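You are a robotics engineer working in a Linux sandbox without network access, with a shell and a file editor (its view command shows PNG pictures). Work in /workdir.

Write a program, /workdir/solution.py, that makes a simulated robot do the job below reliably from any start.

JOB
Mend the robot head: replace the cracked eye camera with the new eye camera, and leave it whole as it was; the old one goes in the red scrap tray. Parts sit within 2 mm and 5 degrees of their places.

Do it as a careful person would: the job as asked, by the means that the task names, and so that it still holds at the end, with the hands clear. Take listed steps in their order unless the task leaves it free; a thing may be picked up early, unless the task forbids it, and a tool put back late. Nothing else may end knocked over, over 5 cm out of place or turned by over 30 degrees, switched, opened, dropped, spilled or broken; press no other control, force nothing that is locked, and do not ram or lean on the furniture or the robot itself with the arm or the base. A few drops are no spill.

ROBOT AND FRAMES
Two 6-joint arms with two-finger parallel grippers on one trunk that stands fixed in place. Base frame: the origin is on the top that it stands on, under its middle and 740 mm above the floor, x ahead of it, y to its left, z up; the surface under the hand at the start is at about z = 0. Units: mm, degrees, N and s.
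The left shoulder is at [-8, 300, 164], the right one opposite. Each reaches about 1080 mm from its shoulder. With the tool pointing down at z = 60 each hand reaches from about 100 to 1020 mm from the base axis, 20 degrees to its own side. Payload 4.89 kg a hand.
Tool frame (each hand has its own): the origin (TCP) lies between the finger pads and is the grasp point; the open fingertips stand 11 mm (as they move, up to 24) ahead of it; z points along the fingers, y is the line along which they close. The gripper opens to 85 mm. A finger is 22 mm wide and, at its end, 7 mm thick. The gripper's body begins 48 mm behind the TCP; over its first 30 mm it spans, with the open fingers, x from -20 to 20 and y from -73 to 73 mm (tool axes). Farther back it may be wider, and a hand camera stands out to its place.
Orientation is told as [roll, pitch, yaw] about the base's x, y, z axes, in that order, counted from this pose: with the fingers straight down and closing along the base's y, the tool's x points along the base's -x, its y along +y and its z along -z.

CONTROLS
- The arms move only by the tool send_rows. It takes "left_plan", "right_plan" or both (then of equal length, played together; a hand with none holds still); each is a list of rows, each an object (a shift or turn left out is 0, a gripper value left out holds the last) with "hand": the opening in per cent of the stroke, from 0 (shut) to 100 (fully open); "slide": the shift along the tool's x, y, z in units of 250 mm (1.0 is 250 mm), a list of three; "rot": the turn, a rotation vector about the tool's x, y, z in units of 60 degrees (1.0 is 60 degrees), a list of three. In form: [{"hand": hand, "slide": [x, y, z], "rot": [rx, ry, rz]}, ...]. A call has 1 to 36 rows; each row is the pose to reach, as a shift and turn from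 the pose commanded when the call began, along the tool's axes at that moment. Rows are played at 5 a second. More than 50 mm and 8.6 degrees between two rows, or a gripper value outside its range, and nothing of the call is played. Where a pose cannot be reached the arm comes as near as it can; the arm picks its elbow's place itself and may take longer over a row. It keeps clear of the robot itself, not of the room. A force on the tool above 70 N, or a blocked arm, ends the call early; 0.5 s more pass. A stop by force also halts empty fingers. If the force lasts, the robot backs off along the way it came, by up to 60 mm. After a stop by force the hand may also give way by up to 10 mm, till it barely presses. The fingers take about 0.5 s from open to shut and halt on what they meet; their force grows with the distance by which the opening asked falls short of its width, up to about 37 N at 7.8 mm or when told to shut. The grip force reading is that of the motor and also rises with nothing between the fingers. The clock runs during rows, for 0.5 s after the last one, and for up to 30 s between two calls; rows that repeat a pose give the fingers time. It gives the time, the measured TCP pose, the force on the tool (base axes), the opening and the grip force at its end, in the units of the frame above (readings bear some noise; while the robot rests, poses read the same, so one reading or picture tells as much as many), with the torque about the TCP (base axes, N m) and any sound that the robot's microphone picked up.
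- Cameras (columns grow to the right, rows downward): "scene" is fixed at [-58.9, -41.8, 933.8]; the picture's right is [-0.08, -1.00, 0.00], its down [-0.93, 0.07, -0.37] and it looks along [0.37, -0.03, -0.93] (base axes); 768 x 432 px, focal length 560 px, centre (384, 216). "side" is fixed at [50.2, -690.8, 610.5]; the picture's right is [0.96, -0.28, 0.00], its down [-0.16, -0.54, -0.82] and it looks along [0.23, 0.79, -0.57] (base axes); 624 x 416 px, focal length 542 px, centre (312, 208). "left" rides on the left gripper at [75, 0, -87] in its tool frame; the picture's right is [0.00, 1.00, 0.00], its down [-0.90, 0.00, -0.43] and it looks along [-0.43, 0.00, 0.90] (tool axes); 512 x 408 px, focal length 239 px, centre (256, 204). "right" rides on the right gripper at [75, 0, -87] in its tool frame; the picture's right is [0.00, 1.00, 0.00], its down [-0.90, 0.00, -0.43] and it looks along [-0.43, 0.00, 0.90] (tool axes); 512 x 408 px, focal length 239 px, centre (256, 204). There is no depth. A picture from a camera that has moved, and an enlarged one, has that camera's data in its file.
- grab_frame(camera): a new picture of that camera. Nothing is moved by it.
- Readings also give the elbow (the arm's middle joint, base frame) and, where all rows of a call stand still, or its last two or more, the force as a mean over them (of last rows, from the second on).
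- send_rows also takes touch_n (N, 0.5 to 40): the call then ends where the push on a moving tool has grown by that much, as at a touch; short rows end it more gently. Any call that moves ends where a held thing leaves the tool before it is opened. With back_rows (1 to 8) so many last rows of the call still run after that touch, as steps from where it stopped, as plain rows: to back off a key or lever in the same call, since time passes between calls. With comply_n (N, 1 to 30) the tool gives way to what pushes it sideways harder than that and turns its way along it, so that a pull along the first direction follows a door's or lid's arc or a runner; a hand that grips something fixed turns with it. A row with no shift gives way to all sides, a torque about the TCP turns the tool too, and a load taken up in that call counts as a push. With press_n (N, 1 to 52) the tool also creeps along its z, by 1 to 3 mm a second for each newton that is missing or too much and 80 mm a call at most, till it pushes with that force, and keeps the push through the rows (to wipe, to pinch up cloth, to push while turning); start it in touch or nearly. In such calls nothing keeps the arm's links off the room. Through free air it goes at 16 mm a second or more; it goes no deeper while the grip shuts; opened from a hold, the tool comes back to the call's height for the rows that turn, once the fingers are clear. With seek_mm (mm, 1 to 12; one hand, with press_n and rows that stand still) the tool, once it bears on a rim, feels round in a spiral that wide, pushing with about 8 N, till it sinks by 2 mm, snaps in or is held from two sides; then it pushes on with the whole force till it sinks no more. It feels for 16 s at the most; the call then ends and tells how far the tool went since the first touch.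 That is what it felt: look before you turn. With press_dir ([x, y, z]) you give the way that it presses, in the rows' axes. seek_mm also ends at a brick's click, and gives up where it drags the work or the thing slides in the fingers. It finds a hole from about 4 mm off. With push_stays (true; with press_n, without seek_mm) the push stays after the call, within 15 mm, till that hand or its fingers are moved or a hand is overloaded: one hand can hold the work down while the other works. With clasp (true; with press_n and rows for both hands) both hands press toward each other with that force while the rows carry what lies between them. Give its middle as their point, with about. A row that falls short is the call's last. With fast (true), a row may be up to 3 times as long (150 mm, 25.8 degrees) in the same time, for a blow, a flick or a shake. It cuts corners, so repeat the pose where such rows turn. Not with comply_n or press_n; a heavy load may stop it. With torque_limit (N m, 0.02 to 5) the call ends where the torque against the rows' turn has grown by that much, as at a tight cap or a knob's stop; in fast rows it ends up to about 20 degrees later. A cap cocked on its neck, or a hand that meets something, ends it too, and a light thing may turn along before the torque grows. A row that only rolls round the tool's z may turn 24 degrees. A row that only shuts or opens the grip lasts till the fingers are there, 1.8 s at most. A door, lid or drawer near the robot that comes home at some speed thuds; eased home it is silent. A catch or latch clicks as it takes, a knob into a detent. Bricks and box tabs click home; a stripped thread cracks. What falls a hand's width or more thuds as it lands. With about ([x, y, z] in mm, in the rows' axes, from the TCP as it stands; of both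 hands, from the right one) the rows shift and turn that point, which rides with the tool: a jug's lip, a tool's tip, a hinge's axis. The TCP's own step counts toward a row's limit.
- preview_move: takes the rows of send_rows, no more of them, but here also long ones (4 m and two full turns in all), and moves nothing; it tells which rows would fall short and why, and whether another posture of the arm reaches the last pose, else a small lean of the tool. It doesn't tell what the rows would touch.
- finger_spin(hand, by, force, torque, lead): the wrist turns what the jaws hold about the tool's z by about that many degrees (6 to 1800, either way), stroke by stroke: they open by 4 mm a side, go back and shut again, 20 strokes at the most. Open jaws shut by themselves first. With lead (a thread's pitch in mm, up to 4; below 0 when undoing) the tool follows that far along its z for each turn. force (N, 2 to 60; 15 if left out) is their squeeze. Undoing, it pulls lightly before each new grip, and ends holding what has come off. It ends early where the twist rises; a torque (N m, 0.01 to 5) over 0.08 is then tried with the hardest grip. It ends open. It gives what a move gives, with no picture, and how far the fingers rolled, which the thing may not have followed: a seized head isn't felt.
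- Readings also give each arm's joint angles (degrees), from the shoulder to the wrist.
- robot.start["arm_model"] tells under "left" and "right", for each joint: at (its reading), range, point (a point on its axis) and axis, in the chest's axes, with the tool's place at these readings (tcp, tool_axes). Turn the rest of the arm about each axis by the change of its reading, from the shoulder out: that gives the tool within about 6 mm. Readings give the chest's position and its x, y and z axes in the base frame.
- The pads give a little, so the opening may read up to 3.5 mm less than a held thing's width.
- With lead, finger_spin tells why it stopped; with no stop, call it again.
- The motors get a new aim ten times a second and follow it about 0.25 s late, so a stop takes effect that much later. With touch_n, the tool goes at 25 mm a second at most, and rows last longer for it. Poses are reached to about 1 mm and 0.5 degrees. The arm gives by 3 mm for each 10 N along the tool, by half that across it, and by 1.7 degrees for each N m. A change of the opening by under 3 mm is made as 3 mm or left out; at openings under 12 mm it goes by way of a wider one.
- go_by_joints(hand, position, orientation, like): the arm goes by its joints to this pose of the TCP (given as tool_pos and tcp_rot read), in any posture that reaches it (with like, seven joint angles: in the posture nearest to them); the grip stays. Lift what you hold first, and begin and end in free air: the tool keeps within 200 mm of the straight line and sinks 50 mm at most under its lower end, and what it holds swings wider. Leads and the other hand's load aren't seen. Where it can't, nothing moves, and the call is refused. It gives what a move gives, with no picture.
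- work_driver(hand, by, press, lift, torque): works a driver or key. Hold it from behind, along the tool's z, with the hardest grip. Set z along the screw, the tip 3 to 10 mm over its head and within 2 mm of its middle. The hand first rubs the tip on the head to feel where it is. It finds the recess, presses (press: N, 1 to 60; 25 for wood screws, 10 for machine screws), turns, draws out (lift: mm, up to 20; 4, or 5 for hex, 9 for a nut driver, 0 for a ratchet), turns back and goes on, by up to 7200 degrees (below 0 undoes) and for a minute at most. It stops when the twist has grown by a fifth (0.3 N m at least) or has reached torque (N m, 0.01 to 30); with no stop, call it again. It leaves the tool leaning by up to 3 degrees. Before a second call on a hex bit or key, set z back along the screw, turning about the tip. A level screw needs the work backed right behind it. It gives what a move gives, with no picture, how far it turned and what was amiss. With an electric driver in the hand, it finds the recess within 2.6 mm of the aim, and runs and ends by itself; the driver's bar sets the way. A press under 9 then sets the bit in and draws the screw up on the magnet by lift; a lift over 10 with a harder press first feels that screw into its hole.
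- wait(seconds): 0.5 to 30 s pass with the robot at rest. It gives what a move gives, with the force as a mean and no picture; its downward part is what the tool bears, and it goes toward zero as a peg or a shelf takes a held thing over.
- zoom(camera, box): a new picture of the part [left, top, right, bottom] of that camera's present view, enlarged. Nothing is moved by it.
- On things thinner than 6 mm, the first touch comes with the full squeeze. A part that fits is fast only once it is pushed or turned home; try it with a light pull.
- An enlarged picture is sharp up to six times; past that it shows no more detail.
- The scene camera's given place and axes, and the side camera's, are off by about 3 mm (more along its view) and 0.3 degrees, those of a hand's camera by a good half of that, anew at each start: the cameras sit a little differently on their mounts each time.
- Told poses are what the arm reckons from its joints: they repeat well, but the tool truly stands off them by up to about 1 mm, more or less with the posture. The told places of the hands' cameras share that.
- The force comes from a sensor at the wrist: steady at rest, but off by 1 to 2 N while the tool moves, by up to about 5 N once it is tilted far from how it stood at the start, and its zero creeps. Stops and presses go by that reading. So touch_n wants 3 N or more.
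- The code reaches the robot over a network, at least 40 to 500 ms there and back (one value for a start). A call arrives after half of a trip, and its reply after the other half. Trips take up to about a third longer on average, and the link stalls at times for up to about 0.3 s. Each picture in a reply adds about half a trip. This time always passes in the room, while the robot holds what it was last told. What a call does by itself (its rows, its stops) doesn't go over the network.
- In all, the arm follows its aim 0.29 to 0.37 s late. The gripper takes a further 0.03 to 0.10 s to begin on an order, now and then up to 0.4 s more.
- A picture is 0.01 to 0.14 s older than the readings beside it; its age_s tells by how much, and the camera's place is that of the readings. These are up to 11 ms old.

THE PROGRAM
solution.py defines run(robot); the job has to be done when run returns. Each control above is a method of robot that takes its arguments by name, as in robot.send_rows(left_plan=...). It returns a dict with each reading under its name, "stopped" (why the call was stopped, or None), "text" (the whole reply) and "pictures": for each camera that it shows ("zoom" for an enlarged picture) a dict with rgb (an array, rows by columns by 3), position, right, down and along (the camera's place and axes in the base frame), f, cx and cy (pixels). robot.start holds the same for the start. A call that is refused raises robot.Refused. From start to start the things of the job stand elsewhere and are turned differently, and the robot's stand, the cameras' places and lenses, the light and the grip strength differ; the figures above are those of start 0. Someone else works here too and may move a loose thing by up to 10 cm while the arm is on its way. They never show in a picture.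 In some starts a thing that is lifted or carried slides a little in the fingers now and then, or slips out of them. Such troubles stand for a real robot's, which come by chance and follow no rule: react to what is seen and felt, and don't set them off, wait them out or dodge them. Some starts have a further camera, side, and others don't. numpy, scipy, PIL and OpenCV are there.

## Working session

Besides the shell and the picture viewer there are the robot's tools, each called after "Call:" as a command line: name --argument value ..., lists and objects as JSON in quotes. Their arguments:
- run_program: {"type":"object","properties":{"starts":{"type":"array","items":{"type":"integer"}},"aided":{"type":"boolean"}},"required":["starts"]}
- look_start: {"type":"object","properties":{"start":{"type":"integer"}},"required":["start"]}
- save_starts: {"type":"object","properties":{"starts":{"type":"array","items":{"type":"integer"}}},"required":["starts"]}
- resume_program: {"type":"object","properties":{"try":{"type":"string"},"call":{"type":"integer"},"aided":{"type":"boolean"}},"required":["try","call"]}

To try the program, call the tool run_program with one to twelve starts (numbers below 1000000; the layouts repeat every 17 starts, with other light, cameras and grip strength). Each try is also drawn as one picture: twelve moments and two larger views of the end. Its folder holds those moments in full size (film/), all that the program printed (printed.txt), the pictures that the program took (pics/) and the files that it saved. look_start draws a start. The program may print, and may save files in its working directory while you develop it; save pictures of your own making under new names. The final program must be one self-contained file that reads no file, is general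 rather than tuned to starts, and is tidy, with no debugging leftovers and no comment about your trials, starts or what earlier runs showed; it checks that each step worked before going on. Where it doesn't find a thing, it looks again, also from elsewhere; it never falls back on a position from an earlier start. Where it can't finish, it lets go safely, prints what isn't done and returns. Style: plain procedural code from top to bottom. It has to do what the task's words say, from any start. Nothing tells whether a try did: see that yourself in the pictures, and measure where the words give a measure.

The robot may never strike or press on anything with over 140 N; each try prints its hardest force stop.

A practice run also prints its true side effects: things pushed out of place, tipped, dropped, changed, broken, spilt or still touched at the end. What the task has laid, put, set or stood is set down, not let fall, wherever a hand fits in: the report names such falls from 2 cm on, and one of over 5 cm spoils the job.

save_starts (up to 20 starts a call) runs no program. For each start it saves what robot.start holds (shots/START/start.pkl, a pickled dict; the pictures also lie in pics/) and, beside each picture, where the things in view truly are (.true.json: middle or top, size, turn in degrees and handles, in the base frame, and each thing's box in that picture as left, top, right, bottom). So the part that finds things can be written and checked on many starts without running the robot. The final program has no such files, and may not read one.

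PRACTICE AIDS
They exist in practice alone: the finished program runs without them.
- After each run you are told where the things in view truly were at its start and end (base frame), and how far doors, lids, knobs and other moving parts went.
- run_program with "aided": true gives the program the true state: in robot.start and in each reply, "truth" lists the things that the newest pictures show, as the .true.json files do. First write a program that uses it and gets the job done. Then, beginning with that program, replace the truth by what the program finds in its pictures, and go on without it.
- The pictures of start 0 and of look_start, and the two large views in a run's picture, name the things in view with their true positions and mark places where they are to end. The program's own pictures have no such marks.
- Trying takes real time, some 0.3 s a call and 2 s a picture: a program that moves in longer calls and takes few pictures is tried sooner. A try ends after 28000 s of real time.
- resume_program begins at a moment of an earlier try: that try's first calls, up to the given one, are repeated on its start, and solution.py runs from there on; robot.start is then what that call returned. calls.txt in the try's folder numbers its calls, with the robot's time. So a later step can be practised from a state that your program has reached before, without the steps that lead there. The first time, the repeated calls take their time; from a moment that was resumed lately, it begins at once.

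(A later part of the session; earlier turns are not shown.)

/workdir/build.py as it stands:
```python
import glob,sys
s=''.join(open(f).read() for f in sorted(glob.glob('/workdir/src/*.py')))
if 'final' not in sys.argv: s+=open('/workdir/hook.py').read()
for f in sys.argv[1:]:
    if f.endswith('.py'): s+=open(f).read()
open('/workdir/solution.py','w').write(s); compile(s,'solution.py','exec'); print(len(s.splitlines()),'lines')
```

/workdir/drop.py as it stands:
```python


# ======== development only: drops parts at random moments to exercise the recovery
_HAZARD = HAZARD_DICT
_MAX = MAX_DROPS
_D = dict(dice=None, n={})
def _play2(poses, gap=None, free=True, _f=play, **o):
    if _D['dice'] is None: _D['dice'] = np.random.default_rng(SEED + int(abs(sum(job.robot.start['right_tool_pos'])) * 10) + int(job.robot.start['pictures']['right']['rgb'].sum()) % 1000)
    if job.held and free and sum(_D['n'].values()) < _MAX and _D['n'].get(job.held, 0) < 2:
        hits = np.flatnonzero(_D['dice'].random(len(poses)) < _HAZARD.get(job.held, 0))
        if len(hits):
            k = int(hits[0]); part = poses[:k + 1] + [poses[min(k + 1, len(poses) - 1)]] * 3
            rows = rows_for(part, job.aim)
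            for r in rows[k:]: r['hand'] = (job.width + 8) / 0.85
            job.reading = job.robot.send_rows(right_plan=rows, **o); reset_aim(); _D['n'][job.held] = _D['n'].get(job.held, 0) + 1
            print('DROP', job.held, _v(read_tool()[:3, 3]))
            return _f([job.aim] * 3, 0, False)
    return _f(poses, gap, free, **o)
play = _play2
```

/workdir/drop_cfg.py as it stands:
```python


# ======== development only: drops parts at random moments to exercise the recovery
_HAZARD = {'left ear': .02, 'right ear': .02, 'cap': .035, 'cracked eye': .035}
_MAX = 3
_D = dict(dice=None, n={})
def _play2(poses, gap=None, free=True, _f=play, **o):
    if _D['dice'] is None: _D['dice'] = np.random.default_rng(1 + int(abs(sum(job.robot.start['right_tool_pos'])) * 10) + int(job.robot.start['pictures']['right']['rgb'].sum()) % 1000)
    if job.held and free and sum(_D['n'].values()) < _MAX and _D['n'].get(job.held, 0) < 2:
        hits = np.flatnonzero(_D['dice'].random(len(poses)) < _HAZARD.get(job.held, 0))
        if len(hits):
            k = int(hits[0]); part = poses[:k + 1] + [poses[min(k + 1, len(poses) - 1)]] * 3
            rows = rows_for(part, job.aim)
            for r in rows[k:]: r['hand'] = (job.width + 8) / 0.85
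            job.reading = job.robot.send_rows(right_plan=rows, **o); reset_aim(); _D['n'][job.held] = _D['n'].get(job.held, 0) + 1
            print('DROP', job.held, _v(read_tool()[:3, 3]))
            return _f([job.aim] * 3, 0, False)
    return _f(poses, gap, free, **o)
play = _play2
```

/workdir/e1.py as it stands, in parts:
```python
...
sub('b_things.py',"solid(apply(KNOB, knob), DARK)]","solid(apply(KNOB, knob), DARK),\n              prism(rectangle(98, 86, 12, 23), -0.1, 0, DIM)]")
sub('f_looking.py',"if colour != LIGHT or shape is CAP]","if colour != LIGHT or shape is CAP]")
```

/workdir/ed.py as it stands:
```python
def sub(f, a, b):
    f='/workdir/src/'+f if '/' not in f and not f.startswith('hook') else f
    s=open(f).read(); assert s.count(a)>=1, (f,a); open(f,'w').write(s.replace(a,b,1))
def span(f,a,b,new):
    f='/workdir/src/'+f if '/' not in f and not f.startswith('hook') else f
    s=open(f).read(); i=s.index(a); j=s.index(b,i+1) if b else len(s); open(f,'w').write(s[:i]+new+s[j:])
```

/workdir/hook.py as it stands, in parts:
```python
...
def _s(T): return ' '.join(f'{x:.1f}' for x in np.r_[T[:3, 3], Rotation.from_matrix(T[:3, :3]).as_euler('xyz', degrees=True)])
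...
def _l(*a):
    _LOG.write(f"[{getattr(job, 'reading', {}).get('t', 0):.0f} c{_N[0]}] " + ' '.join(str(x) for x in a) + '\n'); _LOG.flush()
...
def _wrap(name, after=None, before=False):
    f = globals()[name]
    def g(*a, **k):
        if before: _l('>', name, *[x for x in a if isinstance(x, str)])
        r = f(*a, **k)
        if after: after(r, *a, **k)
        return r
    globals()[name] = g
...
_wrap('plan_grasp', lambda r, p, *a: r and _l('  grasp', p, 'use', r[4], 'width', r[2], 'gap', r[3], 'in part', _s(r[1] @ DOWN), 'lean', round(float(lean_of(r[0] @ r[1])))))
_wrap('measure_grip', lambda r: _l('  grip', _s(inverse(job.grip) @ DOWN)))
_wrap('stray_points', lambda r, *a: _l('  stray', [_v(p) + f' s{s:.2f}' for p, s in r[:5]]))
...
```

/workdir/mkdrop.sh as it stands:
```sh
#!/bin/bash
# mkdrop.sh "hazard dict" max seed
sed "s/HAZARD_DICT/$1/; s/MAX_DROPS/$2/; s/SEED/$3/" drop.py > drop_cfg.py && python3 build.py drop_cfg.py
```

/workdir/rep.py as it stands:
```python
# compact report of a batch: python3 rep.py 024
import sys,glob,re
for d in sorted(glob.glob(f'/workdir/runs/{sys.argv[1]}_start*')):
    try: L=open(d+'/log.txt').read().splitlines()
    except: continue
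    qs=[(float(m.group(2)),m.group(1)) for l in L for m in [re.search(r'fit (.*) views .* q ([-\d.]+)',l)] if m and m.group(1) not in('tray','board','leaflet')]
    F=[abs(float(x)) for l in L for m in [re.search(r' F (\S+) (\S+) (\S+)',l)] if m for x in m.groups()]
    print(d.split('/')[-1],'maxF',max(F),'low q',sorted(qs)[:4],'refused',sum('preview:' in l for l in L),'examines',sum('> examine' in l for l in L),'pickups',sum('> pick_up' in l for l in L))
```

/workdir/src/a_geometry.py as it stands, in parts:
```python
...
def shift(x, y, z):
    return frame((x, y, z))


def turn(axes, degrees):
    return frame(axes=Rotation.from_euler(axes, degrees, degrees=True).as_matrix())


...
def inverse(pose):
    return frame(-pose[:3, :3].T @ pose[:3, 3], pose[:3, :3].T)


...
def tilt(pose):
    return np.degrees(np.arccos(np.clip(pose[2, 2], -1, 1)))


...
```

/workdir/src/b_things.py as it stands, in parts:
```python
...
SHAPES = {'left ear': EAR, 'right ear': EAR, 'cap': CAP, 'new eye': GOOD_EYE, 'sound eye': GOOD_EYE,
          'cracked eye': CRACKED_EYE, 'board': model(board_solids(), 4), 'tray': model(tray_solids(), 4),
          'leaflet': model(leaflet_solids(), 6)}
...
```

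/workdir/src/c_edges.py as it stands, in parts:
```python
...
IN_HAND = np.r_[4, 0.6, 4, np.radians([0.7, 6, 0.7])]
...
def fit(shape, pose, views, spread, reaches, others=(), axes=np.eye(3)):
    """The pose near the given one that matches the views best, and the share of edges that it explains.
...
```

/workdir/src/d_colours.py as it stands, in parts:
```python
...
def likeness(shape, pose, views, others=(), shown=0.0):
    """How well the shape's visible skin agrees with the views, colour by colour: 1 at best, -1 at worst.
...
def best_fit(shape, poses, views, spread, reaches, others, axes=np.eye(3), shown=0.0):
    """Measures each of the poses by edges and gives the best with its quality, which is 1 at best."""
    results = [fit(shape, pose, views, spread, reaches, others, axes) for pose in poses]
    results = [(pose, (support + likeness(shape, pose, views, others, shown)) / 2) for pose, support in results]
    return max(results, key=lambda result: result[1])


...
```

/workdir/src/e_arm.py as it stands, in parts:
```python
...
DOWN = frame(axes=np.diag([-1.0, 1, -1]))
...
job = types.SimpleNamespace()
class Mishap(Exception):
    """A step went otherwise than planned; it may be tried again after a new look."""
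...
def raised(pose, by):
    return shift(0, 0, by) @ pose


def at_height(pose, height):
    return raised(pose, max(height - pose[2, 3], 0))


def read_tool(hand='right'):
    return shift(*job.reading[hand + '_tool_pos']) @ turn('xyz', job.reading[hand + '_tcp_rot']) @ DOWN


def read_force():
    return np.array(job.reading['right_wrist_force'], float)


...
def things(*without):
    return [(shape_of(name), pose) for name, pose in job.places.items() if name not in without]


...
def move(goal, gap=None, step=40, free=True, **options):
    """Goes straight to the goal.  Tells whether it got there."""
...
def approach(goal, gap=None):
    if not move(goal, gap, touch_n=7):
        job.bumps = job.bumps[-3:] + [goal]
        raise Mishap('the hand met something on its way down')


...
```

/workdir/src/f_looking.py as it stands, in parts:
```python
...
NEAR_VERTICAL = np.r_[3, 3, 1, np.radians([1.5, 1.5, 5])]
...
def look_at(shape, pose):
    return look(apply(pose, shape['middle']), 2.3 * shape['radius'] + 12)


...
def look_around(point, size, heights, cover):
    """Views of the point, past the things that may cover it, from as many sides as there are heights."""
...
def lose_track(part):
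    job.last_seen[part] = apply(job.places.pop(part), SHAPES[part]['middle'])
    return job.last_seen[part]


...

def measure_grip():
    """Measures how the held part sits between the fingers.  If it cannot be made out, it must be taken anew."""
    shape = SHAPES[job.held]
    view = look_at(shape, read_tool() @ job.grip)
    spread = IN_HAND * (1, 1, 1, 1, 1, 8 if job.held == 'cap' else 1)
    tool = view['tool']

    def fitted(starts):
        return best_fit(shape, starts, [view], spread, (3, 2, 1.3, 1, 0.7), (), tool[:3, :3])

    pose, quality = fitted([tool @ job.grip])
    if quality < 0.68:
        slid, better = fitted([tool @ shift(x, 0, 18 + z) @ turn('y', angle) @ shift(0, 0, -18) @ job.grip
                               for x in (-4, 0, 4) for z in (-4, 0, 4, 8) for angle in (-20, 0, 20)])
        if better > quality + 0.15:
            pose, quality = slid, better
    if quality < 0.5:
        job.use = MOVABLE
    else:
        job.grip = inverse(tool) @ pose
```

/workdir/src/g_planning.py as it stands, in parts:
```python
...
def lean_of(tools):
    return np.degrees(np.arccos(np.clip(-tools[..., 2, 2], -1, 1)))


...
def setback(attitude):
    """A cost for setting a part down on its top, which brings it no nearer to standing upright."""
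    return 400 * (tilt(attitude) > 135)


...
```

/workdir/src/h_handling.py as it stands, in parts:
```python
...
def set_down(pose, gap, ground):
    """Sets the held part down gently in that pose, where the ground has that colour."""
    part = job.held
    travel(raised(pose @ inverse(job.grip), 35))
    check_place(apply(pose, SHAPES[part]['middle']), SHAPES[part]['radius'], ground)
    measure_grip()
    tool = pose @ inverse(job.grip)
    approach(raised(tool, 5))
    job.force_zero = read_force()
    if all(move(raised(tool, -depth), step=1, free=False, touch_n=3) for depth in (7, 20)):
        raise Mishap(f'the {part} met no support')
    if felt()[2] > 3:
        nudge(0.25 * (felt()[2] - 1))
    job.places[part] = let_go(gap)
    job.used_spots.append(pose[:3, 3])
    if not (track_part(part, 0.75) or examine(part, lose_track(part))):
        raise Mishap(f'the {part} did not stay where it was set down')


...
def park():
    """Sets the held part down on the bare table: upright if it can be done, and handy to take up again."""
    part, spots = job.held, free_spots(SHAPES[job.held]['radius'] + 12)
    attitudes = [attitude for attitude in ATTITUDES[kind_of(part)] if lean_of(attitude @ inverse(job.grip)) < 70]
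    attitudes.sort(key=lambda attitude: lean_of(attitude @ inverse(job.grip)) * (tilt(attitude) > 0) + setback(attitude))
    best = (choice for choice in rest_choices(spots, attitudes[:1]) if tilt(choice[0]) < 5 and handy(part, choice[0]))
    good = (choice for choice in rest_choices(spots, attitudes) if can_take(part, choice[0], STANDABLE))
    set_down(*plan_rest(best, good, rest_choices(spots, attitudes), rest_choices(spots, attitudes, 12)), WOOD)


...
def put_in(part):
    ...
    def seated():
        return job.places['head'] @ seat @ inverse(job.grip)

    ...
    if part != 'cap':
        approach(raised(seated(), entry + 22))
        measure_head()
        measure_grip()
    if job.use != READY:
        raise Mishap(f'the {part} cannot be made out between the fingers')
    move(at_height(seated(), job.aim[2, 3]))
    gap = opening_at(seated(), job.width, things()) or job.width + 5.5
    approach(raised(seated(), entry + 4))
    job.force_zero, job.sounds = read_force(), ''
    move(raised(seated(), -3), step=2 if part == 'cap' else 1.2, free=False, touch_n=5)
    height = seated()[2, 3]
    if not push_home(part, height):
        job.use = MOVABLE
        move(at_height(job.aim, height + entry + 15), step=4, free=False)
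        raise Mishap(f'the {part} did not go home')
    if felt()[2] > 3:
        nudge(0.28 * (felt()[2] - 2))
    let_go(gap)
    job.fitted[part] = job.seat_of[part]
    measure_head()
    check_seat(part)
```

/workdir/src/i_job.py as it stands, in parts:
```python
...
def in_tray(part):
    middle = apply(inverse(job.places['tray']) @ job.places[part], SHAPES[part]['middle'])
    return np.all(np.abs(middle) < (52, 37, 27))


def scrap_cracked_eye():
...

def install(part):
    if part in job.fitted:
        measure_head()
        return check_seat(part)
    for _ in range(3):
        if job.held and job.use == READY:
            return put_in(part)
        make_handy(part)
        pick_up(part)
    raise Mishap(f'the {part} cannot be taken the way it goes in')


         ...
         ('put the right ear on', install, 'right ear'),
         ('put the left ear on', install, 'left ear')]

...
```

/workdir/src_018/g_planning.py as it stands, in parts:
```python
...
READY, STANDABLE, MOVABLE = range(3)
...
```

```bash
cd /workdir && cat > e2.py <<'E'
from ed import *
span('f_looking.py','def measure_grip():',None,'''def measure_grip():
    """Measures how the held part sits between the fingers.  If it cannot be made out, it must be taken anew."""
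    shape = SHAPES[job.held]
    view = look_at(shape, read_tool() @ job.grip)
    spread = IN_HAND * (1, 1, 1, 1, 1, 8 if job.held == 'cap' else 1)
    tool = view['tool']

    def fitted(x, z, angle):
        start = tool @ shift(x, 0, 18 + z) @ turn('y', angle) @ shift(0, 0, -18) @ job.grip
        return fit(shape, start, [view], spread, (3, 2, 1.3, 1, 0.7), (), tool[:3, :3])

    pose, support = fitted(0, 0, 0)
    if support < 0.93:
        slides = itertools.product((-4, 0, 4), (-4, 0, 4, 8), (-20, 0, 20))
        slid, better = max(itertools.starmap(fitted, slides), key=lambda result: result[1])
        if better > support + 0.045:
            pose, support = slid, better
    if support + likeness(shape, pose, [view]) < 1:
        job.use = MOVABLE
    else:
        job.grip = inverse(tool) @ pose


''')
sub('h_handling.py','''    attitudes.sort(key=lambda attitude: lean_of(attitude @ inverse(job.grip)) * (tilt(attitude) > 0) + setback(attitude))
''','''    attitudes.sort(key=lambda way: lean_of(way @ inverse(job.grip)) * (tilt(way) > 0) + setback(way))
''')
sub('h_handling.py','''    approach(raised(tool, 5))
    job.force_zero = read_force()
    if all(move(raised(tool, -depth), step=1, free=False, touch_n=3) for depth in (7, 20)):''','''    approach(raised(tool, 12))
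    job.force_zero = read_force()
    if all(move(raised(tool, -depth), step=1, free=False, touch_n=3) for depth in (4, 20)):''')
sub('h_handling.py','''    approach(raised(seated(), entry + 4))
''','''    job.use = MOVABLE  # Whatever goes wrong from here on, the part has to be set down and taken anew.
    approach(raised(seated(), entry + 4))
''')
sub('h_handling.py','''        job.use = MOVABLE
        move(at_height(job.aim, height + entry + 15)''','''        move(at_height(job.aim, height + entry + 15)''')
sub('i_job.py','''def install(part):''','''def check_scrap():
    """Makes sure that the cracked eye has stayed in the tray, and else takes it there again."""
    part = 'cracked eye'
    if part not in job.places or not in_tray(part):
        return scrap_cracked_eye()
    views = look_around(job.places[part][:3, 3], 80, [205], things(part))
    if best_fit(SHAPES[part], [job.places[part]], views, NEAR_VERTICAL, (3, 2, 1.3), things(part))[1] < 0.5:
        lose_track(part)
        raise Mishap('the cracked eye is not where it was')


def install(part):''')
sub('i_job.py','''         ('put the left ear on', install, 'left ear')]''','''         ('put the left ear on', install, 'left ear'),
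         ('see that the cracked eye is still in the tray', check_scrap)]''')
sub('hook.py',"_wrap('measure_grip', lambda r: _l('  grip', _s(inverse(job.grip) @ DOWN)))","""_wrap('measure_grip', lambda r: (_l('  grip', job.held, 'view', len(_VIEWS) - 1, 'use', job.use, _s(inverse(job.grip) @ DOWN)), _VIEWS[-1].setdefault('fits', []).append((job.held, {}, _VIEWS[-1]['tool'] @ job.grip, 1))))""")
E
python3 e2.py; python3 build.py; awk 'length>120' src/*.py; tail -c 300 src/f_looking.py | cat -A | tail -5; head -3 src/g_planning.py
```

```text
1886 lines
        job.use = MOVABLE$
    else:$
        job.grip = inverse(tool) @ pose$
$
$
# ---------------------------------------------------------------- choosing grasps and resting places

FROM_ABOVE = turn('z', 90) @ DOWN
```

Call:
run_program --starts '[56,57,58,59,60,61]' --aided true

```text
start 56: the program ran to its end; ended at 535 s after 375 calls; force stops 0; side effects: none; picture: runs/028_start56/film.png
truly, at the start (base frame, mm): robot head middle [255.0, -108.0, 56.0], turned -159.0 degrees; skull cap middle [264.0, -129.0, 101.0], turned -159.0 degrees; eye camera middle [271.0, -90.0, 89.0], turned -159.0 degrees; eye camera middle [182.0, -321.0, 23.0], turned -155.0 degrees; pointed ear middle [302.0, -138.0, 127.0], turned -159.0 degrees; pointed ear middle [241.0, -162.0, 127.0], turned -159.0 degrees; cracked eye camera middle [232.0, -105.0, 89.0], turned -159.0 degrees; head scrap top [205.0, 128.0, 4.0], turned -100.0 degrees; green blade fuse middle [478.0, -256.0, 628.0], turned -90.0 degrees; head leaflet middle [524.0, -111.0, 133.0], turned -83.0 degrees; red blade fuse middle [478.0, -312.0, 628.0], turned -90.0 degrees; red scrap tray middle [205.0, 128.0, 14.0], turned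 -100.0 degrees; fuse and relay board middle [540.0, -340.0, 614.0], turned -90.0 degrees; leg controller chassis middle [540.0, -100.0, 645.0], turned 0.0 degrees; motor card board middle [540.0, 140.0, 614.0], turned -90.0 degrees; purple motor card middle [482.0, 109.0, 635.0], turned -90.0 degrees
truly, at the end (base frame, mm): robot head middle [255.0, -108.0, 56.0], turned -159.0 degrees; skull cap middle [264.0, -130.0, 101.0], turned -159.0 degrees; eye camera middle [271.0, -90.0, 89.0], turned -159.0 degrees; eye camera middle [232.0, -105.0, 89.0], turned -159.0 degrees; pointed ear middle [303.0, -138.0, 127.0], turned -159.0 degrees; pointed ear middle [241.0, -162.0, 127.0], turned -159.0 degrees; cracked eye camera middle [201.0, 139.0, 16.0], turned -160.0 degrees; head scrap top [205.0, 128.0, 4.0], turned -100.0 degrees; spare eye board middle [230.0, -311.0, 14.0], turned -79.0 degrees; head leaflet middle [524.0, -111.0, 133.0], turned -83.0 degrees; red scrap tray middle [205.0, 128.0, 14.0], turned -100.0 degrees; purple motor card middle [482.0, 221.0, 635.0], turned -90.0 degrees; motor card board middle [540.0, 140.0, 614.0], turned -90.0 degrees; purple motor card middle [482.0, 165.0, 635.0], turned -90.0 degrees; orange clamp bar middle [548.0, 140.0, 623.0], turned -90.0 degrees; black thumb nut middle [598.0, 170.0, 619.0], turned -90.0 degrees
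t528 c370 The head is mended and the cracked eye is in the tray.
calls 375 views 77 real 830s

start 57: the program ran to its end; ended at 520 s after 398 calls; force stops 0; side effects: none; picture: runs/028_start57/film.png
truly, at the start (base frame, mm): robot head middle [212.0, 7.0, 56.0], turned -151.0 degrees; skull cap middle [223.0, -13.0, 101.0], turned -151.0 degrees; eye camera middle [225.0, 27.0, 89.0], turned -151.0 degrees; eye camera middle [194.0, -224.0, 23.0], turned -41.0 degrees; pointed ear middle [262.0, -16.0, 127.0], turned -151.0 degrees; pointed ear middle [205.0, -48.0, 127.0], turned -151.0 degrees; cracked eye camera middle [188.0, 7.0, 89.0], turned -151.0 degrees; head scrap top [222.0, 225.0, 4.0], turned -83.0 degrees; head leaflet middle [541.0, -76.0, 133.0], turned -87.0 degrees; spare eye board middle [221.0, -250.0, 14.0], turned -93.0 degrees; red scrap tray middle [222.0, 225.0, 14.0], turned -83.0 degrees
truly, at the end (base frame, mm): robot head middle [212.0, 7.0, 56.0], turned -151.0 degrees; skull cap middle [223.0, -13.0, 101.0], turned -151.0 degrees; eye camera middle [225.0, 27.0, 89.0], turned -151.0 degrees; eye camera middle [188.0, 7.0, 89.0], turned -151.0 degrees; pointed ear middle [262.0, -16.0, 127.0], turned -152.0 degrees; pointed ear middle [205.0, -48.0, 127.0], turned -152.0 degrees; cracked eye camera middle [216.0, 243.0, 16.0], turned -160.0 degrees; head scrap top [222.0, 225.0, 4.0], turned -83.0 degrees; spare eye board middle [221.0, -250.0, 14.0], turned -93.0 degrees; red scrap tray middle [222.0, 225.0, 14.0], turned -83.0 degrees; head leaflet middle [541.0, -76.0, 133.0], turned -87.0 degrees
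t513 c393 The head is mended and the cracked eye is in the tray.
calls 398 views 80 real 828s

start 58: the program ran to its end; ended at 442 s after 370 calls; force stops 0; side effects: none; picture: runs/028_start58/film.png
truly, at the start (base frame, mm): robot head middle [239.0, -4.0, 56.0], turned -92.0 degrees; skull cap middle [262.0, -4.0, 101.0], turned -92.0 degrees; eye camera middle [229.0, 18.0, 89.0], turned -92.0 degrees; eye camera middle [131.0, -263.0, 13.0], turned -161.0 degrees; pointed ear middle [285.0, 28.0, 127.0], turned -92.0 degrees; pointed ear middle [283.0, -38.0, 127.0], turned -92.0 degrees; cracked eye camera middle [227.0, -24.0, 89.0], turned -92.0 degrees; head scrap top [153.0, 168.0, 4.0], turned -68.0 degrees; head leaflet middle [523.0, -4.0, 133.0], turned -87.0 degrees; spare eye board middle [199.0, -217.0, 14.0], turned -83.0 degrees; motor card board middle [490.0, 240.0, 614.0], turned -90.0 degrees; purple motor card middle [432.0, 153.0, 635.0], turned -90.0 degrees; green blade fuse middle [428.0, -156.0, 628.0], turned -90.0 degrees; leg controller chassis middle [490.0, 0.0, 645.0], turned 0.0 degrees; red scrap tray middle [153.0, 168.0, 14.0], turned -68.0 degrees; red blade fuse middle [428.0, -212.0, 628.0], turned -90.0 degrees
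truly, at the end (base frame, mm): robot head middle [239.0, -4.0, 56.0], turned -92.0 degrees; skull cap middle [262.0, -4.0, 101.0], turned -92.0 degrees; eye camera middle [229.0, 18.0, 89.0], turned -92.0 degrees; eye camera middle [227.0, -24.0, 90.0], turned -92.0 degrees; pointed ear middle [285.0, 28.0, 127.0], turned -92.0 degrees; pointed ear middle [283.0, -38.0, 127.0], turned -92.0 degrees; cracked eye camera middle [154.0, 167.0, 16.0], turned 60.0 degrees; head scrap top [154.0, 168.0, 4.0], turned -68.0 degrees; spare eye board middle [199.0, -217.0, 14.0], turned -83.0 degrees; motor card board middle [490.0, 240.0, 614.0], turned -90.0 degrees; head leaflet middle [523.0, -4.0, 133.0], turned -87.0 degrees; yellow blade fuse middle [428.0, -268.0, 628.0], turned -90.0 degrees; red blade fuse middle [428.0, -212.0, 628.0], turned -90.0 degrees; purple motor card middle [432.0, 153.0, 635.0], turned -90.0 degrees; red scrap tray middle [154.0, 168.0, 14.0], turned -68.0 degrees; orange blade fuse middle [428.0, -324.0, 628.0], turned -90.0 degrees
t437 c365 The head is mended and the cracked eye is in the tray.
calls 370 views 78 real 734s

start 59: the program ran to its end; ended at 490 s after 391 calls; force stops 0; side effects: none; picture: runs/028_start59/film.png
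truly, at the start (base frame, mm): robot head middle [235.0, -32.0, 56.0], turned -82.0 degrees; skull cap middle [258.0, -29.0, 101.0], turned -82.0 degrees; eye camera middle [221.0, -12.0, 89.0], turned -82.0 degrees; eye camera middle [313.0, -244.0, 23.0], turned -96.0 degrees; pointed ear middle [275.0, 7.0, 127.0], turned -82.0 degrees; pointed ear middle [284.0, -58.0, 127.0], turned -82.0 degrees; cracked eye camera middle [227.0, -54.0, 89.0], turned -82.0 degrees; head scrap top [295.0, 139.0, 4.0], turned -101.0 degrees; red scrap tray middle [295.0, 139.0, 14.0], turned -101.0 degrees; spare eye board middle [295.0, -276.0, 14.0], turned -90.0 degrees; head leaflet middle [582.0, -29.0, 133.0], turned -93.0 degrees
truly, at the end (base frame, mm): robot head middle [235.0, -32.0, 56.0], turned -82.0 degrees; skull cap middle [258.0, -28.0, 101.0], turned -82.0 degrees; eye camera middle [221.0, -12.0, 89.0], turned -82.0 degrees; eye camera middle [227.0, -54.0, 89.0], turned -82.0 degrees; pointed ear middle [275.0, 7.0, 127.0], turned -82.0 degrees; pointed ear middle [284.0, -58.0, 127.0], turned -82.0 degrees; cracked eye camera middle [284.0, 137.0, 16.0], turned -80.0 degrees; head scrap top [295.0, 139.0, 4.0], turned -101.0 degrees; spare eye board middle [295.0, -276.0, 14.0], turned -90.0 degrees; red scrap tray middle [295.0, 139.0, 14.0], turned -101.0 degrees; head leaflet middle [582.0, -29.0, 133.0], turned -93.0 degrees
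t287 c224 Trouble: the new eye is not where it was.
t484 c386 The head is mended and the cracked eye is in the tray.
calls 391 views 84 real 792s

start 60: the program ran to its end; ended at 743 s after 519 calls; force stops 0; side effects: none; picture: runs/028_start60/film.png
truly, at the start (base frame, mm): robot head middle [233.0, -57.0, 56.0], turned -72.0 degrees; skull cap middle [255.0, -50.0, 101.0], turned -72.0 degrees; eye camera middle [216.0, -40.0, 89.0], turned -72.0 degrees; eye camera middle [210.0, -201.0, 23.0], turned -137.0 degrees; pointed ear middle [265.0, -12.0, 127.0], turned -72.0 degrees; pointed ear middle [286.0, -75.0, 127.0], turned -72.0 degrees; cracked eye camera middle [229.0, -80.0, 89.0], turned -72.0 degrees; head scrap top [160.0, 203.0, 4.0], turned -76.0 degrees; head leaflet middle [500.0, -131.0, 133.0], turned -95.0 degrees; spare eye board middle [199.0, -227.0, 14.0], turned -83.0 degrees; fuse and relay board middle [490.0, -290.0, 614.0], turned -90.0 degrees; red scrap tray middle [160.0, 203.0, 14.0], turned -76.0 degrees; leg controller chassis middle [490.0, -50.0, 645.0], turned 0.0 degrees
truly, at the end (base frame, mm): robot head middle [233.0, -57.0, 56.0], turned -72.0 degrees; skull cap middle [255.0, -50.0, 101.0], turned -72.0 degrees; eye camera middle [216.0, -40.0, 89.0], turned -72.0 degrees; eye camera middle [228.0, -80.0, 89.0], turned -72.0 degrees; pointed ear middle [265.0, -12.0, 127.0], turned -72.0 degrees; pointed ear middle [286.0, -75.0, 127.0], turned -72.0 degrees; cracked eye camera middle [162.0, 202.0, 16.0], turned 60.0 degrees; head scrap top [160.0, 203.0, 4.0], turned -76.0 degrees; spare eye board middle [199.0, -227.0, 14.0], turned -83.0 degrees; head leaflet middle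 [500.0, -131.0, 133.0], turned -95.0 degrees; red scrap tray middle [160.0, 203.0, 14.0], turned -76.0 degrees; fuse and relay board middle [490.0, -290.0, 614.0], turned -90.0 degrees
t129 c86 Trouble: the new eye slipped out of the fingers.
t292 c199 Trouble: the left ear slipped out of the fingers.
t392 c270 Trouble: the cap slipped out of the fingers.
t736 c514 The head is mended and the cracked eye is in the tray.
calls 519 views 106 real 1039s

start 61: the program ran to its end; ended at 469 s after 395 calls; force stops 0; side effects: none; picture: runs/028_start61/film.png
truly, at the start (base frame, mm): robot head middle [288.0, -108.0, 56.0], turned -142.0 degrees; skull cap middle [302.0, -126.0, 101.0], turned -142.0 degrees; eye camera middle [297.0, -86.0, 89.0], turned -142.0 degrees; eye camera middle [188.0, -321.0, 23.0], turned -90.0 degrees; pointed ear middle [341.0, -123.0, 127.0], turned -142.0 degrees; pointed ear middle [289.0, -164.0, 127.0], turned -142.0 degrees; cracked eye camera middle [264.0, -112.0, 89.0], turned -142.0 degrees; head scrap top [181.0, 149.0, 4.0], turned -94.0 degrees; head leaflet middle [530.0, -68.0, 133.0], turned -97.0 degrees; red scrap tray middle [181.0, 149.0, 14.0], turned -94.0 degrees; spare eye board middle [224.0, -322.0, 14.0], turned -97.0 degrees
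truly, at the end (base frame, mm): robot head middle [288.0, -108.0, 56.0], turned -142.0 degrees; skull cap middle [302.0, -127.0, 101.0], turned -142.0 degrees; eye camera middle [297.0, -87.0, 89.0], turned -142.0 degrees; eye camera middle [264.0, -112.0, 89.0], turned -142.0 degrees; pointed ear middle [341.0, -123.0, 127.0], turned -142.0 degrees; pointed ear middle [289.0, -164.0, 127.0], turned -142.0 degrees; cracked eye camera middle [183.0, 150.0, 16.0], turned -100.0 degrees; head scrap top [181.0, 149.0, 4.0], turned -94.0 degrees; spare eye board middle [224.0, -322.0, 14.0], turned -97.0 degrees; head leaflet middle [530.0, -68.0, 133.0], turned -97.0 degrees; red scrap tray middle [181.0, 149.0, 14.0], turned -94.0 degrees
t313 c260 Trouble: the cap is not where it was.
t464 c390 The head is mended and the cracked eye is in the tray.
calls 395 views 84 real 774s
```

```bash
cd /workdir && python3 rep.py 028
```

```text
028_start56 maxF 17.6 low q [(0.79, 'cracked eye'), (0.79, 'cracked eye'), (0.81, 'head'), (0.82, 'head')] refused 18 examines 1 pickups 6
028_start57 maxF 18.9 low q [(0.26, 'cracked eye'), (0.79, 'cracked eye'), (0.81, 'head'), (0.82, 'head')] refused 12 examines 2 pickups 6
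028_start58 maxF 17.5 low q [(0.67, 'cracked eye'), (0.72, 'cracked eye'), (0.74, 'new eye'), (0.79, 'cracked eye')] refused 3 examines 3 pickups 5
028_start59 maxF 20.9 low q [(-0.46, 'new eye'), (0.82, 'cracked eye'), (0.82, 'head'), (0.83, 'cracked eye')] refused 0 examines 2 pickups 7
028_start60 maxF 19.2 low q [(0.7, 'cracked eye'), (0.74, 'cracked eye'), (0.78, 'cracked eye'), (0.84, 'head')] refused 7 examines 5 pickups 9
028_start61 maxF 19.3 low q [(-0.17, 'cap'), (0.72, 'new eye'), (0.75, 'head'), (0.77, 'cracked eye')] refused 0 examines 2 pickups 7
```

```bash
cd /workdir && cp -r src src_028 && ./mkdrop.sh "{'left ear': .02, 'right ear': .02, 'cap': .035, 'cracked eye': .035, 'new eye': .02}" 3 11
```

```text
1905 lines
```

Call:
run_program --starts '[62,63,64,65,66,67]' --aided true

```text
start 62: the program ran to its end; ended at 670 s after 520 calls; force stops 0; side effects: none; picture: runs/029_start62/film.png
truly, at the start (base frame, mm): robot head middle [315.0, -79.0, 56.0], turned -109.0 degrees; skull cap middle [337.0, -87.0, 101.0], turned -109.0 degrees; eye camera middle [311.0, -56.0, 89.0], turned -109.0 degrees; eye camera middle [314.0, -265.0, 23.0], turned 108.0 degrees; pointed ear middle [368.0, -62.0, 127.0], turned -109.0 degrees; pointed ear middle [347.0, -125.0, 127.0], turned -109.0 degrees; cracked eye camera middle [298.0, -95.0, 89.0], turned -109.0 degrees; head scrap top [266.0, 153.0, 4.0], turned -58.0 degrees; purple motor card middle [532.0, 103.0, 635.0], turned -90.0 degrees; spare eye board middle [299.0, -316.0, 14.0], turned -89.0 degrees; purple motor card middle [532.0, 159.0, 635.0], turned -90.0 degrees; purple motor card middle [532.0, 215.0, 635.0], turned -90.0 degrees; motor card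 board middle [590.0, 190.0, 614.0], turned -90.0 degrees; head leaflet middle [572.0, -47.0, 133.0], turned -88.0 degrees; red scrap tray middle [266.0, 153.0, 14.0], turned -58.0 degrees; orange clamp bar middle [598.0, 190.0, 623.0], turned -90.0 degrees
truly, at the end (base frame, mm): robot head middle [315.0, -79.0, 56.0], turned -109.0 degrees; skull cap middle [337.0, -87.0, 101.0], turned -109.0 degrees; eye camera middle [311.0, -56.0, 89.0], turned -109.0 degrees; eye camera middle [298.0, -96.0, 89.0], turned -109.0 degrees; pointed ear middle [368.0, -63.0, 127.0], turned -109.0 degrees; pointed ear middle [347.0, -125.0, 127.0], turned -109.0 degrees; cracked eye camera middle [255.0, 155.0, 16.0], turned -100.0 degrees; head scrap top [266.0, 153.0, 4.0], turned -58.0 degrees; spare eye board middle [299.0, -316.0, 14.0], turned -89.0 degrees; red scrap tray middle [266.0, 153.0, 14.0], turned -58.0 degrees; purple motor card middle [532.0, 271.0, 635.0], turned -90.0 degrees; motor card board middle [590.0, 190.0, 614.0], turned -90.0 degrees; head leaflet middle [572.0, -47.0, 133.0], turned -88.0 degrees; purple motor card middle [532.0, 215.0, 635.0], turned -90.0 degrees; orange clamp bar middle [598.0, 190.0, 623.0], turned -90.0 degrees; purple motor card middle [532.0, 159.0, 635.0], turned -90.0 degrees
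t106 c82 DROP new eye 180.0 -157.9 59.9
t109 c84 Trouble: the new eye slipped out of the fingers.
t160 c122 DROP new eye 148.1 -139.1 35.3
t416 c307 DROP cap 354.5 -492.6 189.8
t419 c309 Trouble: the cap slipped out of the fingers.
t664 c515 The head is mended and the cracked eye is in the tray.
calls 520 views 103 real 911s

start 63: the program ran to its end; ended at 729 s after 597 calls; force stops 1, the hardest at 70 N; side effects: none; picture: runs/029_start63/film.png
truly, at the start (base frame, mm): robot head middle [216.0, 10.0, 56.0], turned -159.0 degrees; skull cap middle [225.0, -11.0, 101.0], turned -159.0 degrees; eye camera middle [232.0, 28.0, 89.0], turned -159.0 degrees; eye camera middle [142.0, -232.0, 23.0], turned 170.0 degrees; pointed ear middle [264.0, -20.0, 127.0], turned -159.0 degrees; pointed ear middle [202.0, -44.0, 127.0], turned -159.0 degrees; cracked eye camera middle [193.0, 13.0, 89.0], turned -159.0 degrees; head scrap top [176.0, 208.0, 4.0], turned -70.0 degrees; head leaflet middle [481.0, 108.0, 133.0], turned -86.0 degrees; spare eye board middle [184.0, -213.0, 14.0], turned -82.0 degrees; red scrap tray middle [176.0, 208.0, 14.0], turned -70.0 degrees; fuse and relay board middle [490.0, -240.0, 614.0], turned -90.0 degrees
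truly, at the end (base frame, mm): robot head middle [216.0, 10.0, 56.0], turned -159.0 degrees; skull cap middle [225.0, -11.0, 101.0], turned -159.0 degrees; eye camera middle [232.0, 28.0, 89.0], turned -159.0 degrees; eye camera middle [193.0, 12.0, 89.0], turned -159.0 degrees; pointed ear middle [263.0, -20.0, 127.0], turned -159.0 degrees; pointed ear middle [202.0, -44.0, 127.0], turned -160.0 degrees; cracked eye camera middle [188.0, 183.0, 16.0], turned -60.0 degrees; head scrap top [176.0, 208.0, 4.0], turned -70.0 degrees; head leaflet middle [481.0, 108.0, 133.0], turned -86.0 degrees; spare eye board middle [184.0, -213.0, 14.0], turned -82.0 degrees; red scrap tray middle [176.0, 208.0, 14.0], turned -70.0 degrees; fuse and relay board middle [490.0, -240.0, 614.0], turned -90.0 degrees
t113 c89 DROP new eye 318.5 -139.8 63.3
t116 c91 Trouble: the new eye slipped out of the fingers.
t187 c146 Trouble: the fingers cannot get at the new eye.
t283 c215 DROP right ear 263.8 -19.7 171.1
t286 c217 Trouble: the right ear slipped out of the fingers.
t528 c425 DROP right ear 326.5 -90.4 183.7
t531 c427 Trouble: the right ear slipped out of the fingers.
t724 c592 The head is mended and the cracked eye is in the tray.
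calls 597 views 118 real 1028s

start 64: the program ran to its end; ended at 689 s after 502 calls; force stops 0; side effects: none; picture: runs/029_start64/film.png
truly, at the start (base frame, mm): robot head middle [208.0, -101.0, 56.0], turned -56.0 degrees; skull cap middle [228.0, -88.0, 101.0], turned -56.0 degrees; eye camera middle [188.0, -89.0, 89.0], turned -56.0 degrees; eye camera middle [224.0, -411.0, 12.0], turned -38.0 degrees; pointed ear middle [228.0, -48.0, 127.0], turned -56.0 degrees; pointed ear middle [264.0, -103.0, 127.0], turned -56.0 degrees; cracked eye camera middle [211.0, -124.0, 89.0], turned -56.0 degrees; head scrap top [251.0, 186.0, 4.0], turned -123.0 degrees; head leaflet middle [538.0, -11.0, 133.0], turned -82.0 degrees; red scrap tray middle [251.0, 186.0, 14.0], turned -123.0 degrees; spare eye board middle [207.0, -308.0, 14.0], turned -73.0 degrees
truly, at the end (base frame, mm): robot head middle [208.0, -101.0, 56.0], turned -56.0 degrees; skull cap middle [227.0, -88.0, 101.0], turned -56.0 degrees; eye camera middle [188.0, -89.0, 89.0], turned -56.0 degrees; eye camera middle [211.0, -124.0, 89.0], turned -56.0 degrees; pointed ear middle [228.0, -48.0, 127.0], turned -56.0 degrees; pointed ear middle [264.0, -103.0, 127.0], turned -56.0 degrees; cracked eye camera middle [239.0, 180.0, 16.0], turned -60.0 degrees; head scrap top [251.0, 186.0, 4.0], turned -123.0 degrees; spare eye board middle [207.0, -308.0, 14.0], turned -73.0 degrees; red scrap tray middle [251.0, 186.0, 14.0], turned -123.0 degrees; head leaflet middle [538.0, -11.0, 133.0], turned -82.0 degrees
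t83 c60 DROP new eye 334.6 -240.0 87.7
t86 c62 Trouble: the new eye slipped out of the fingers.
t146 c107 DROP new eye 343.5 -184.9 62.0
t150 c109 Trouble: the new eye slipped out of the fingers.
t331 c236 DROP right ear 227.3 -48.0 159.4
t335 c238 Trouble: the right ear slipped out of the fingers.
t682 c497 The head is mended and the cracked eye is in the tray.
calls 502 views 101 real 941s

start 65: the program ran to its end; ended at 941 s after 619 calls; force stops 0; side effects: none; picture: runs/029_start65/film.png
truly, at the start (base frame, mm): robot head middle [290.0, -69.0, 56.0], turned -70.0 degrees; skull cap middle [311.0, -61.0, 101.0], turned -70.0 degrees; eye camera middle [272.0, -53.0, 89.0], turned -70.0 degrees; eye camera middle [198.0, -358.0, 23.0], turned -20.0 degrees; pointed ear middle [321.0, -22.0, 127.0], turned -70.0 degrees; pointed ear middle [343.0, -84.0, 127.0], turned -70.0 degrees; cracked eye camera middle [287.0, -92.0, 89.0], turned -70.0 degrees; head scrap top [196.0, 125.0, 4.0], turned -75.0 degrees; head leaflet middle [537.0, -74.0, 133.0], turned -82.0 degrees; spare eye board middle [217.0, -330.0, 14.0], turned -72.0 degrees; green blade fuse middle [478.0, -256.0, 628.0], turned -90.0 degrees; red scrap tray middle [196.0, 125.0, 14.0], turned -75.0 degrees; leg controller chassis middle [540.0, -100.0, 645.0], turned 0.0 degrees; red blade fuse middle [478.0, -312.0, 628.0], turned -90.0 degrees; fuse and relay board middle [540.0, -340.0, 614.0], turned -90.0 degrees; red processor module middle [565.0, -268.0, 624.0], turned -90.0 degrees
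truly, at the end (base frame, mm): robot head middle [290.0, -69.0, 56.0], turned -70.0 degrees; skull cap middle [311.0, -61.0, 101.0], turned -70.0 degrees; eye camera middle [272.0, -53.0, 89.0], turned -70.0 degrees; eye camera middle [287.0, -92.0, 89.0], turned -70.0 degrees; pointed ear middle [321.0, -22.0, 127.0], turned -70.0 degrees; pointed ear middle [343.0, -84.0, 127.0], turned -70.0 degrees; cracked eye camera middle [186.0, 119.0, 16.0], turned -60.0 degrees; head scrap top [196.0, 125.0, 4.0], turned -75.0 degrees; spare eye board middle [217.0, -330.0, 14.0], turned -72.0 degrees; head leaflet middle [537.0, -74.0, 133.0], turned -82.0 degrees; red scrap tray middle [196.0, 125.0, 14.0], turned -75.0 degrees; green blade fuse middle [478.0, -256.0, 628.0], turned -90.0 degrees; red blade fuse middle [478.0, -312.0, 628.0], turned -90.0 degrees; yellow blade fuse middle [478.0, -368.0, 628.0], turned -90.0 degrees; fuse and relay board middle [540.0, -340.0, 614.0], turned -90.0 degrees
t77 c53 DROP new eye 199.0 -353.4 57.4
t80 c55 Trouble: the new eye slipped out of the fingers.
t154 c100 DROP new eye 289.8 -257.0 90.3
t158 c102 Trouble: the new eye slipped out of the fingers.
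t256 c161 Trouble: the new eye is not where it was.
t318 c233 Trouble: there is no place to set the new eye down.
t511 c332 DROP left ear 342.3 -84.0 172.5
t514 c334 Trouble: the left ear slipped out of the fingers.
t933 c614 The head is mended and the cracked eye is in the tray.
calls 619 views 115 real 1198s

start 66: the program ran to its end; ended at 632 s after 518 calls; force stops 0; side effects: none; picture: runs/029_start66/film.png
truly, at the start (base frame, mm): robot head middle [186.0, -117.0, 56.0], turned -127.0 degrees; skull cap middle [205.0, -130.0, 101.0], turned -127.0 degrees; eye camera middle [190.0, -93.0, 89.0], turned -127.0 degrees; eye camera middle [252.0, -285.0, 23.0], turned 91.0 degrees; pointed ear middle [242.0, -117.0, 127.0], turned -127.0 degrees; pointed ear middle [202.0, -170.0, 127.0], turned -127.0 degrees; cracked eye camera middle [165.0, -127.0, 89.0], turned -127.0 degrees; head scrap top [194.0, 163.0, 4.0], turned -84.0 degrees; head leaflet middle [530.0, -73.0, 133.0], turned -77.0 degrees; spare eye board middle [239.0, -336.0, 14.0], turned -98.0 degrees; red scrap tray middle [194.0, 163.0, 14.0], turned -84.0 degrees; motor card board middle [540.0, 140.0, 614.0], turned -90.0 degrees; purple motor card middle [482.0, 166.0, 635.0], turned -90.0 degrees
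truly, at the end (base frame, mm): robot head middle [186.0, -117.0, 56.0], turned -127.0 degrees; skull cap middle [204.0, -131.0, 101.0], turned -126.0 degrees; eye camera middle [190.0, -93.0, 89.0], turned -127.0 degrees; eye camera middle [165.0, -127.0, 89.0], turned -127.0 degrees; pointed ear middle [242.0, -117.0, 127.0], turned -127.0 degrees; pointed ear middle [202.0, -170.0, 127.0], turned -126.0 degrees; cracked eye camera middle [196.0, 161.0, 16.0], turned -80.0 degrees; head scrap top [194.0, 163.0, 4.0], turned -84.0 degrees; spare eye board middle [239.0, -336.0, 14.0], turned -98.0 degrees; head leaflet middle [530.0, -73.0, 133.0], turned -77.0 degrees; red scrap tray middle [194.0, 163.0, 14.0], turned -84.0 degrees; motor card board middle [540.0, 140.0, 614.0], turned -90.0 degrees; purple motor card middle [482.0, 166.0, 635.0], turned -90.0 degrees
t61 c54 DROP new eye 263.4 -273.1 62.4
t64 c56 Trouble: the new eye slipped out of the fingers.
t148 c116 Trouble: the new eye is not where it was.
t201 c155 DROP new eye 422.4 -203.2 53.0
t204 c157 Trouble: the new eye slipped out of the fingers.
t296 c230 DROP left ear 202.8 -170.4 172.8
t299 c232 Trouble: the left ear slipped out of the fingers.
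t627 c513 The head is mended and the cracked eye is in the tray.
calls 518 views 106 real 849s

start 67: the program ran to its end; ended at 828 s after 539 calls; force stops 0; side effects: none; picture: runs/029_start67/film.png
truly, at the start (base frame, mm): robot head middle [348.0, -124.0, 56.0], turned -90.0 degrees; skull cap middle [371.0, -124.0, 101.0], turned -90.0 degrees; eye camera middle [337.0, -103.0, 89.0], turned -90.0 degrees; eye camera middle [219.0, -345.0, 15.0], turned -137.0 degrees; pointed ear middle [393.0, -91.0, 127.0], turned -90.0 degrees; pointed ear middle [393.0, -157.0, 127.0], turned -90.0 degrees; cracked eye camera middle [337.0, -145.0, 89.0], turned -90.0 degrees; head scrap top [248.0, 169.0, 4.0], turned -77.0 degrees; spare eye board middle [291.0, -267.0, 14.0], turned -94.0 degrees; head leaflet middle [604.0, -71.0, 133.0], turned -88.0 degrees; red scrap tray middle [248.0, 169.0, 14.0], turned -77.0 degrees; fuse and relay board middle [590.0, -290.0, 614.0], turned -90.0 degrees
truly, at the end (base frame, mm): robot head middle [348.0, -124.0, 56.0], turned -90.0 degrees; skull cap middle [371.0, -124.0, 101.0], turned -90.0 degrees; eye camera middle [337.0, -103.0, 89.0], turned -90.0 degrees; eye camera middle [337.0, -145.0, 89.0], turned -90.0 degrees; pointed ear middle [393.0, -91.0, 127.0], turned -90.0 degrees; pointed ear middle [393.0, -157.0, 127.0], turned -90.0 degrees; cracked eye camera middle [237.0, 167.0, 16.0], turned -80.0 degrees; head scrap top [248.0, 169.0, 4.0], turned -77.0 degrees; spare eye board middle [291.0, -267.0, 14.0], turned -94.0 degrees; red scrap tray middle [248.0, 169.0, 14.0], turned -77.0 degrees; head leaflet middle [604.0, -71.0, 133.0], turned -88.0 degrees
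t190 c125 DROP right ear 319.5 -42.8 182.6
t194 c127 Trouble: the right ear slipped out of the fingers.
t250 c166 DROP cap 359.1 -124.6 181.4
t254 c168 Trouble: the cap slipped out of the fingers.
t310 c209 DROP cap 359.4 -123.9 190.9
t314 c211 Trouble: the cap slipped out of the fingers.
t821 c534 The head is mended and the cracked eye is in the tray.
calls 539 views 111 real 1077s
```

```bash
cd /workdir && python3 rep.py 029
```

```text
029_start62 maxF 21.5 low q [(0.69, 'head'), (0.76, 'head'), (0.77, 'head'), (0.83, 'cracked eye')] refused 15 examines 3 pickups 10
029_start63 maxF 15.9 low q [(0.79, 'head'), (0.81, 'cracked eye'), (0.82, 'head'), (0.83, 'cracked eye')] refused 2 examines 4 pickups 11
029_start64 maxF 19.3 low q [(0.68, 'head'), (0.7, 'head'), (0.72, 'head'), (0.74, 'head')] refused 1 examines 4 pickups 9
029_start65 maxF 15.4 low q [(-0.46, 'new eye'), (0.74, 'head'), (0.76, 'head'), (0.76, 'head')] refused 16 examines 5 pickups 11
029_start66 maxF 20.0 low q [(-0.48, 'new eye'), (0.78, 'head'), (0.79, 'cracked eye'), (0.79, 'head')] refused 0 examines 5 pickups 10
029_start67 maxF 19.3 low q [(0.34, 'cap'), (0.39, 'cap'), (0.76, 'cracked eye'), (0.76, 'head')] refused 2 examines 6 pickups 9
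```

```bash
cd /workdir && awk -F'[][]' '{split($2,a," "); if (a[1]>=113 && a[1]<=235) print}' runs/029_start63/log.txt | grep -E "grip|grasp|PRINT|> |stopped|new eye|preview" | cut -c1-240; grep -n "70" runs/029_start63/calls.txt | head -5; grep -c stopped runs/029_start63/log.txt; grep stopped runs/029_start63/log.txt | grep -v "force on the tool changed" | cut -c1-300
```

```text
[113 c89] PRINT DROP new eye 318.5 -139.8 63.3
[116 c91] PRINT Trouble: the new eye slipped out of the fingers.
[116 c91] > recover
[124 c94] > survey
[131 c106]   fit head views [17, 18, 19] q 0.84 -> 225.6 -10.8 -0.3 0.0 0.3 -159.0 moved 0.7 0.3
[131 c106]   fit tray views [17, 18, 19] q 0.77 -> 177.1 209.0 -2.2 -0.2 0.3 109.0 moved 2.2 0.4
[131 c106]   fit board views [17, 18, 19] q 0.86 -> 184.1 -212.0 -0.8 0.3 0.1 -82.0 moved 1.0 0.3
[131 c106]   fit leaflet views [17, 18, 19] q 0.89 -> 482.7 107.5 3.3 -0.6 -0.1 -86.4 moved 3.7 0.6
[131 c106] > locate new eye
[131 c106] > examine new eye
[141 c118]   fit new eye views [20, 21, 22] q 0.89 -> 255.5 -169.8 11.7 30.1 88.9 63.7 moved 0.0 0.0
[141 c118] > make_handy new eye
[141 c119]   grasp new eye use 1 width 30 gap 41 in part -14.9 -6.0 9.3 0.0 -45.0 0.0 lean 44
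[141 c119] > pick_up new eye
[141 c120]   grasp new eye use 1 width 30 gap 41 in part -14.9 -6.0 9.3 0.0 -45.0 0.0 lean 44
[157 c125]   fit new eye views [23] q 0.96 -> 255.2 -170.3 11.5 23.8 88.6 56.7 moved 0.7 0.8
[165 c130]   grip new eye view 24 use 1 -14.0 -5.7 8.6 -0.3 -46.2 0.0
[165 c134] > set_down
[178 c141]   grip new eye view 26 use 1 -14.8 -5.8 8.5 -0.0 -47.9 -0.1
[183 c143]    play n18 C {'touch_n': 3} to 328.8 -200.5 23.9 -0.0 -47.9 159.9 err -0.4 -0.1 4.1 0.2d F -1.0 -2.6 3.9 T 0.12 -0.46 -0.32 gap 29.9/None 32.0N stopped in row 15 (right hand): the force on the tool changed by as much as was aske
[187 c146]   fit new eye views [27] q 0.91 -> 312.8 -200.7 20.1 0.7 0.4 159.9 moved 0.7 0.8
[187 c146] > push_aside new eye
[187 c146] PRINT Trouble: the fingers cannot get at the new eye.
[187 c146] > recover
[204 c149] > survey
[215 c162]   fit head views [28, 29, 30] q 0.85 -> 225.6 -10.7 -0.5 0.0 0.3 -159.0 moved 0.5 0.3
[215 c162]   fit tray views [28, 29, 30] q 0.78 -> 176.7 208.4 -0.3 -0.0 0.1 109.4 moved 0.8 0.4
[215 c162]   fit board views [28, 29, 30] q 0.85 -> 183.9 -212.0 -0.8 0.3 -0.1 -81.9 moved 0.9 0.3
[215 c162]   fit leaflet views [28, 29, 30] q 0.90 -> 482.7 107.6 3.3 -0.5 -0.1 -86.4 moved 3.3 0.5
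[215 c162] > make_handy new eye
[215 c163]   grasp new eye use 0 width 24 gap 35 in part 0.0 0.0 15.1 0.0 0.0 90.0 lean 1
[215 c163] > pull_out left ear
[215 c164]   grasp left ear use 0 width 30 gap 41 in part 0.0 0.0 25.1 0.0 0.0 90.0 lean 0
[220 c167]   fit head views [31] q 0.89 -> 225.4 -11.4 -0.1 0.1 -0.1 -159.1 moved 0.7 0.2
[222 c169]   fit head views [32] q 0.84 -> 225.5 -11.2 -0.4 0.0 0.0 -159.0 moved 0.5 0.1
[222 c170]   fit left ear views [33] q 0.94 -> 202.7 -43.5 111.9 0.4 0.6 -158.5 moved 0.2 0.8
[235 c183] > set_down
70:70 85.8 s zoom
170:170 222.6 s zoom
204:204 270.1 s zoom
270:270 336.2 s send_rows
299:299 370.0 s preview_move
13
[365 c294]    play n3 C  to 221.0 0.1 134.6 0.0 -0.1 -69.1 err 0.1 0.0 0.2 0.1d F 0.5 -0.7 0.1 T 0.24 0.04 0.02 gap 40.0/0 31.6N stops so far: 1, the hardest at 70 N stopped in row 1 (right hand): the force on the tool passed its limit at 70 N (the reading
```

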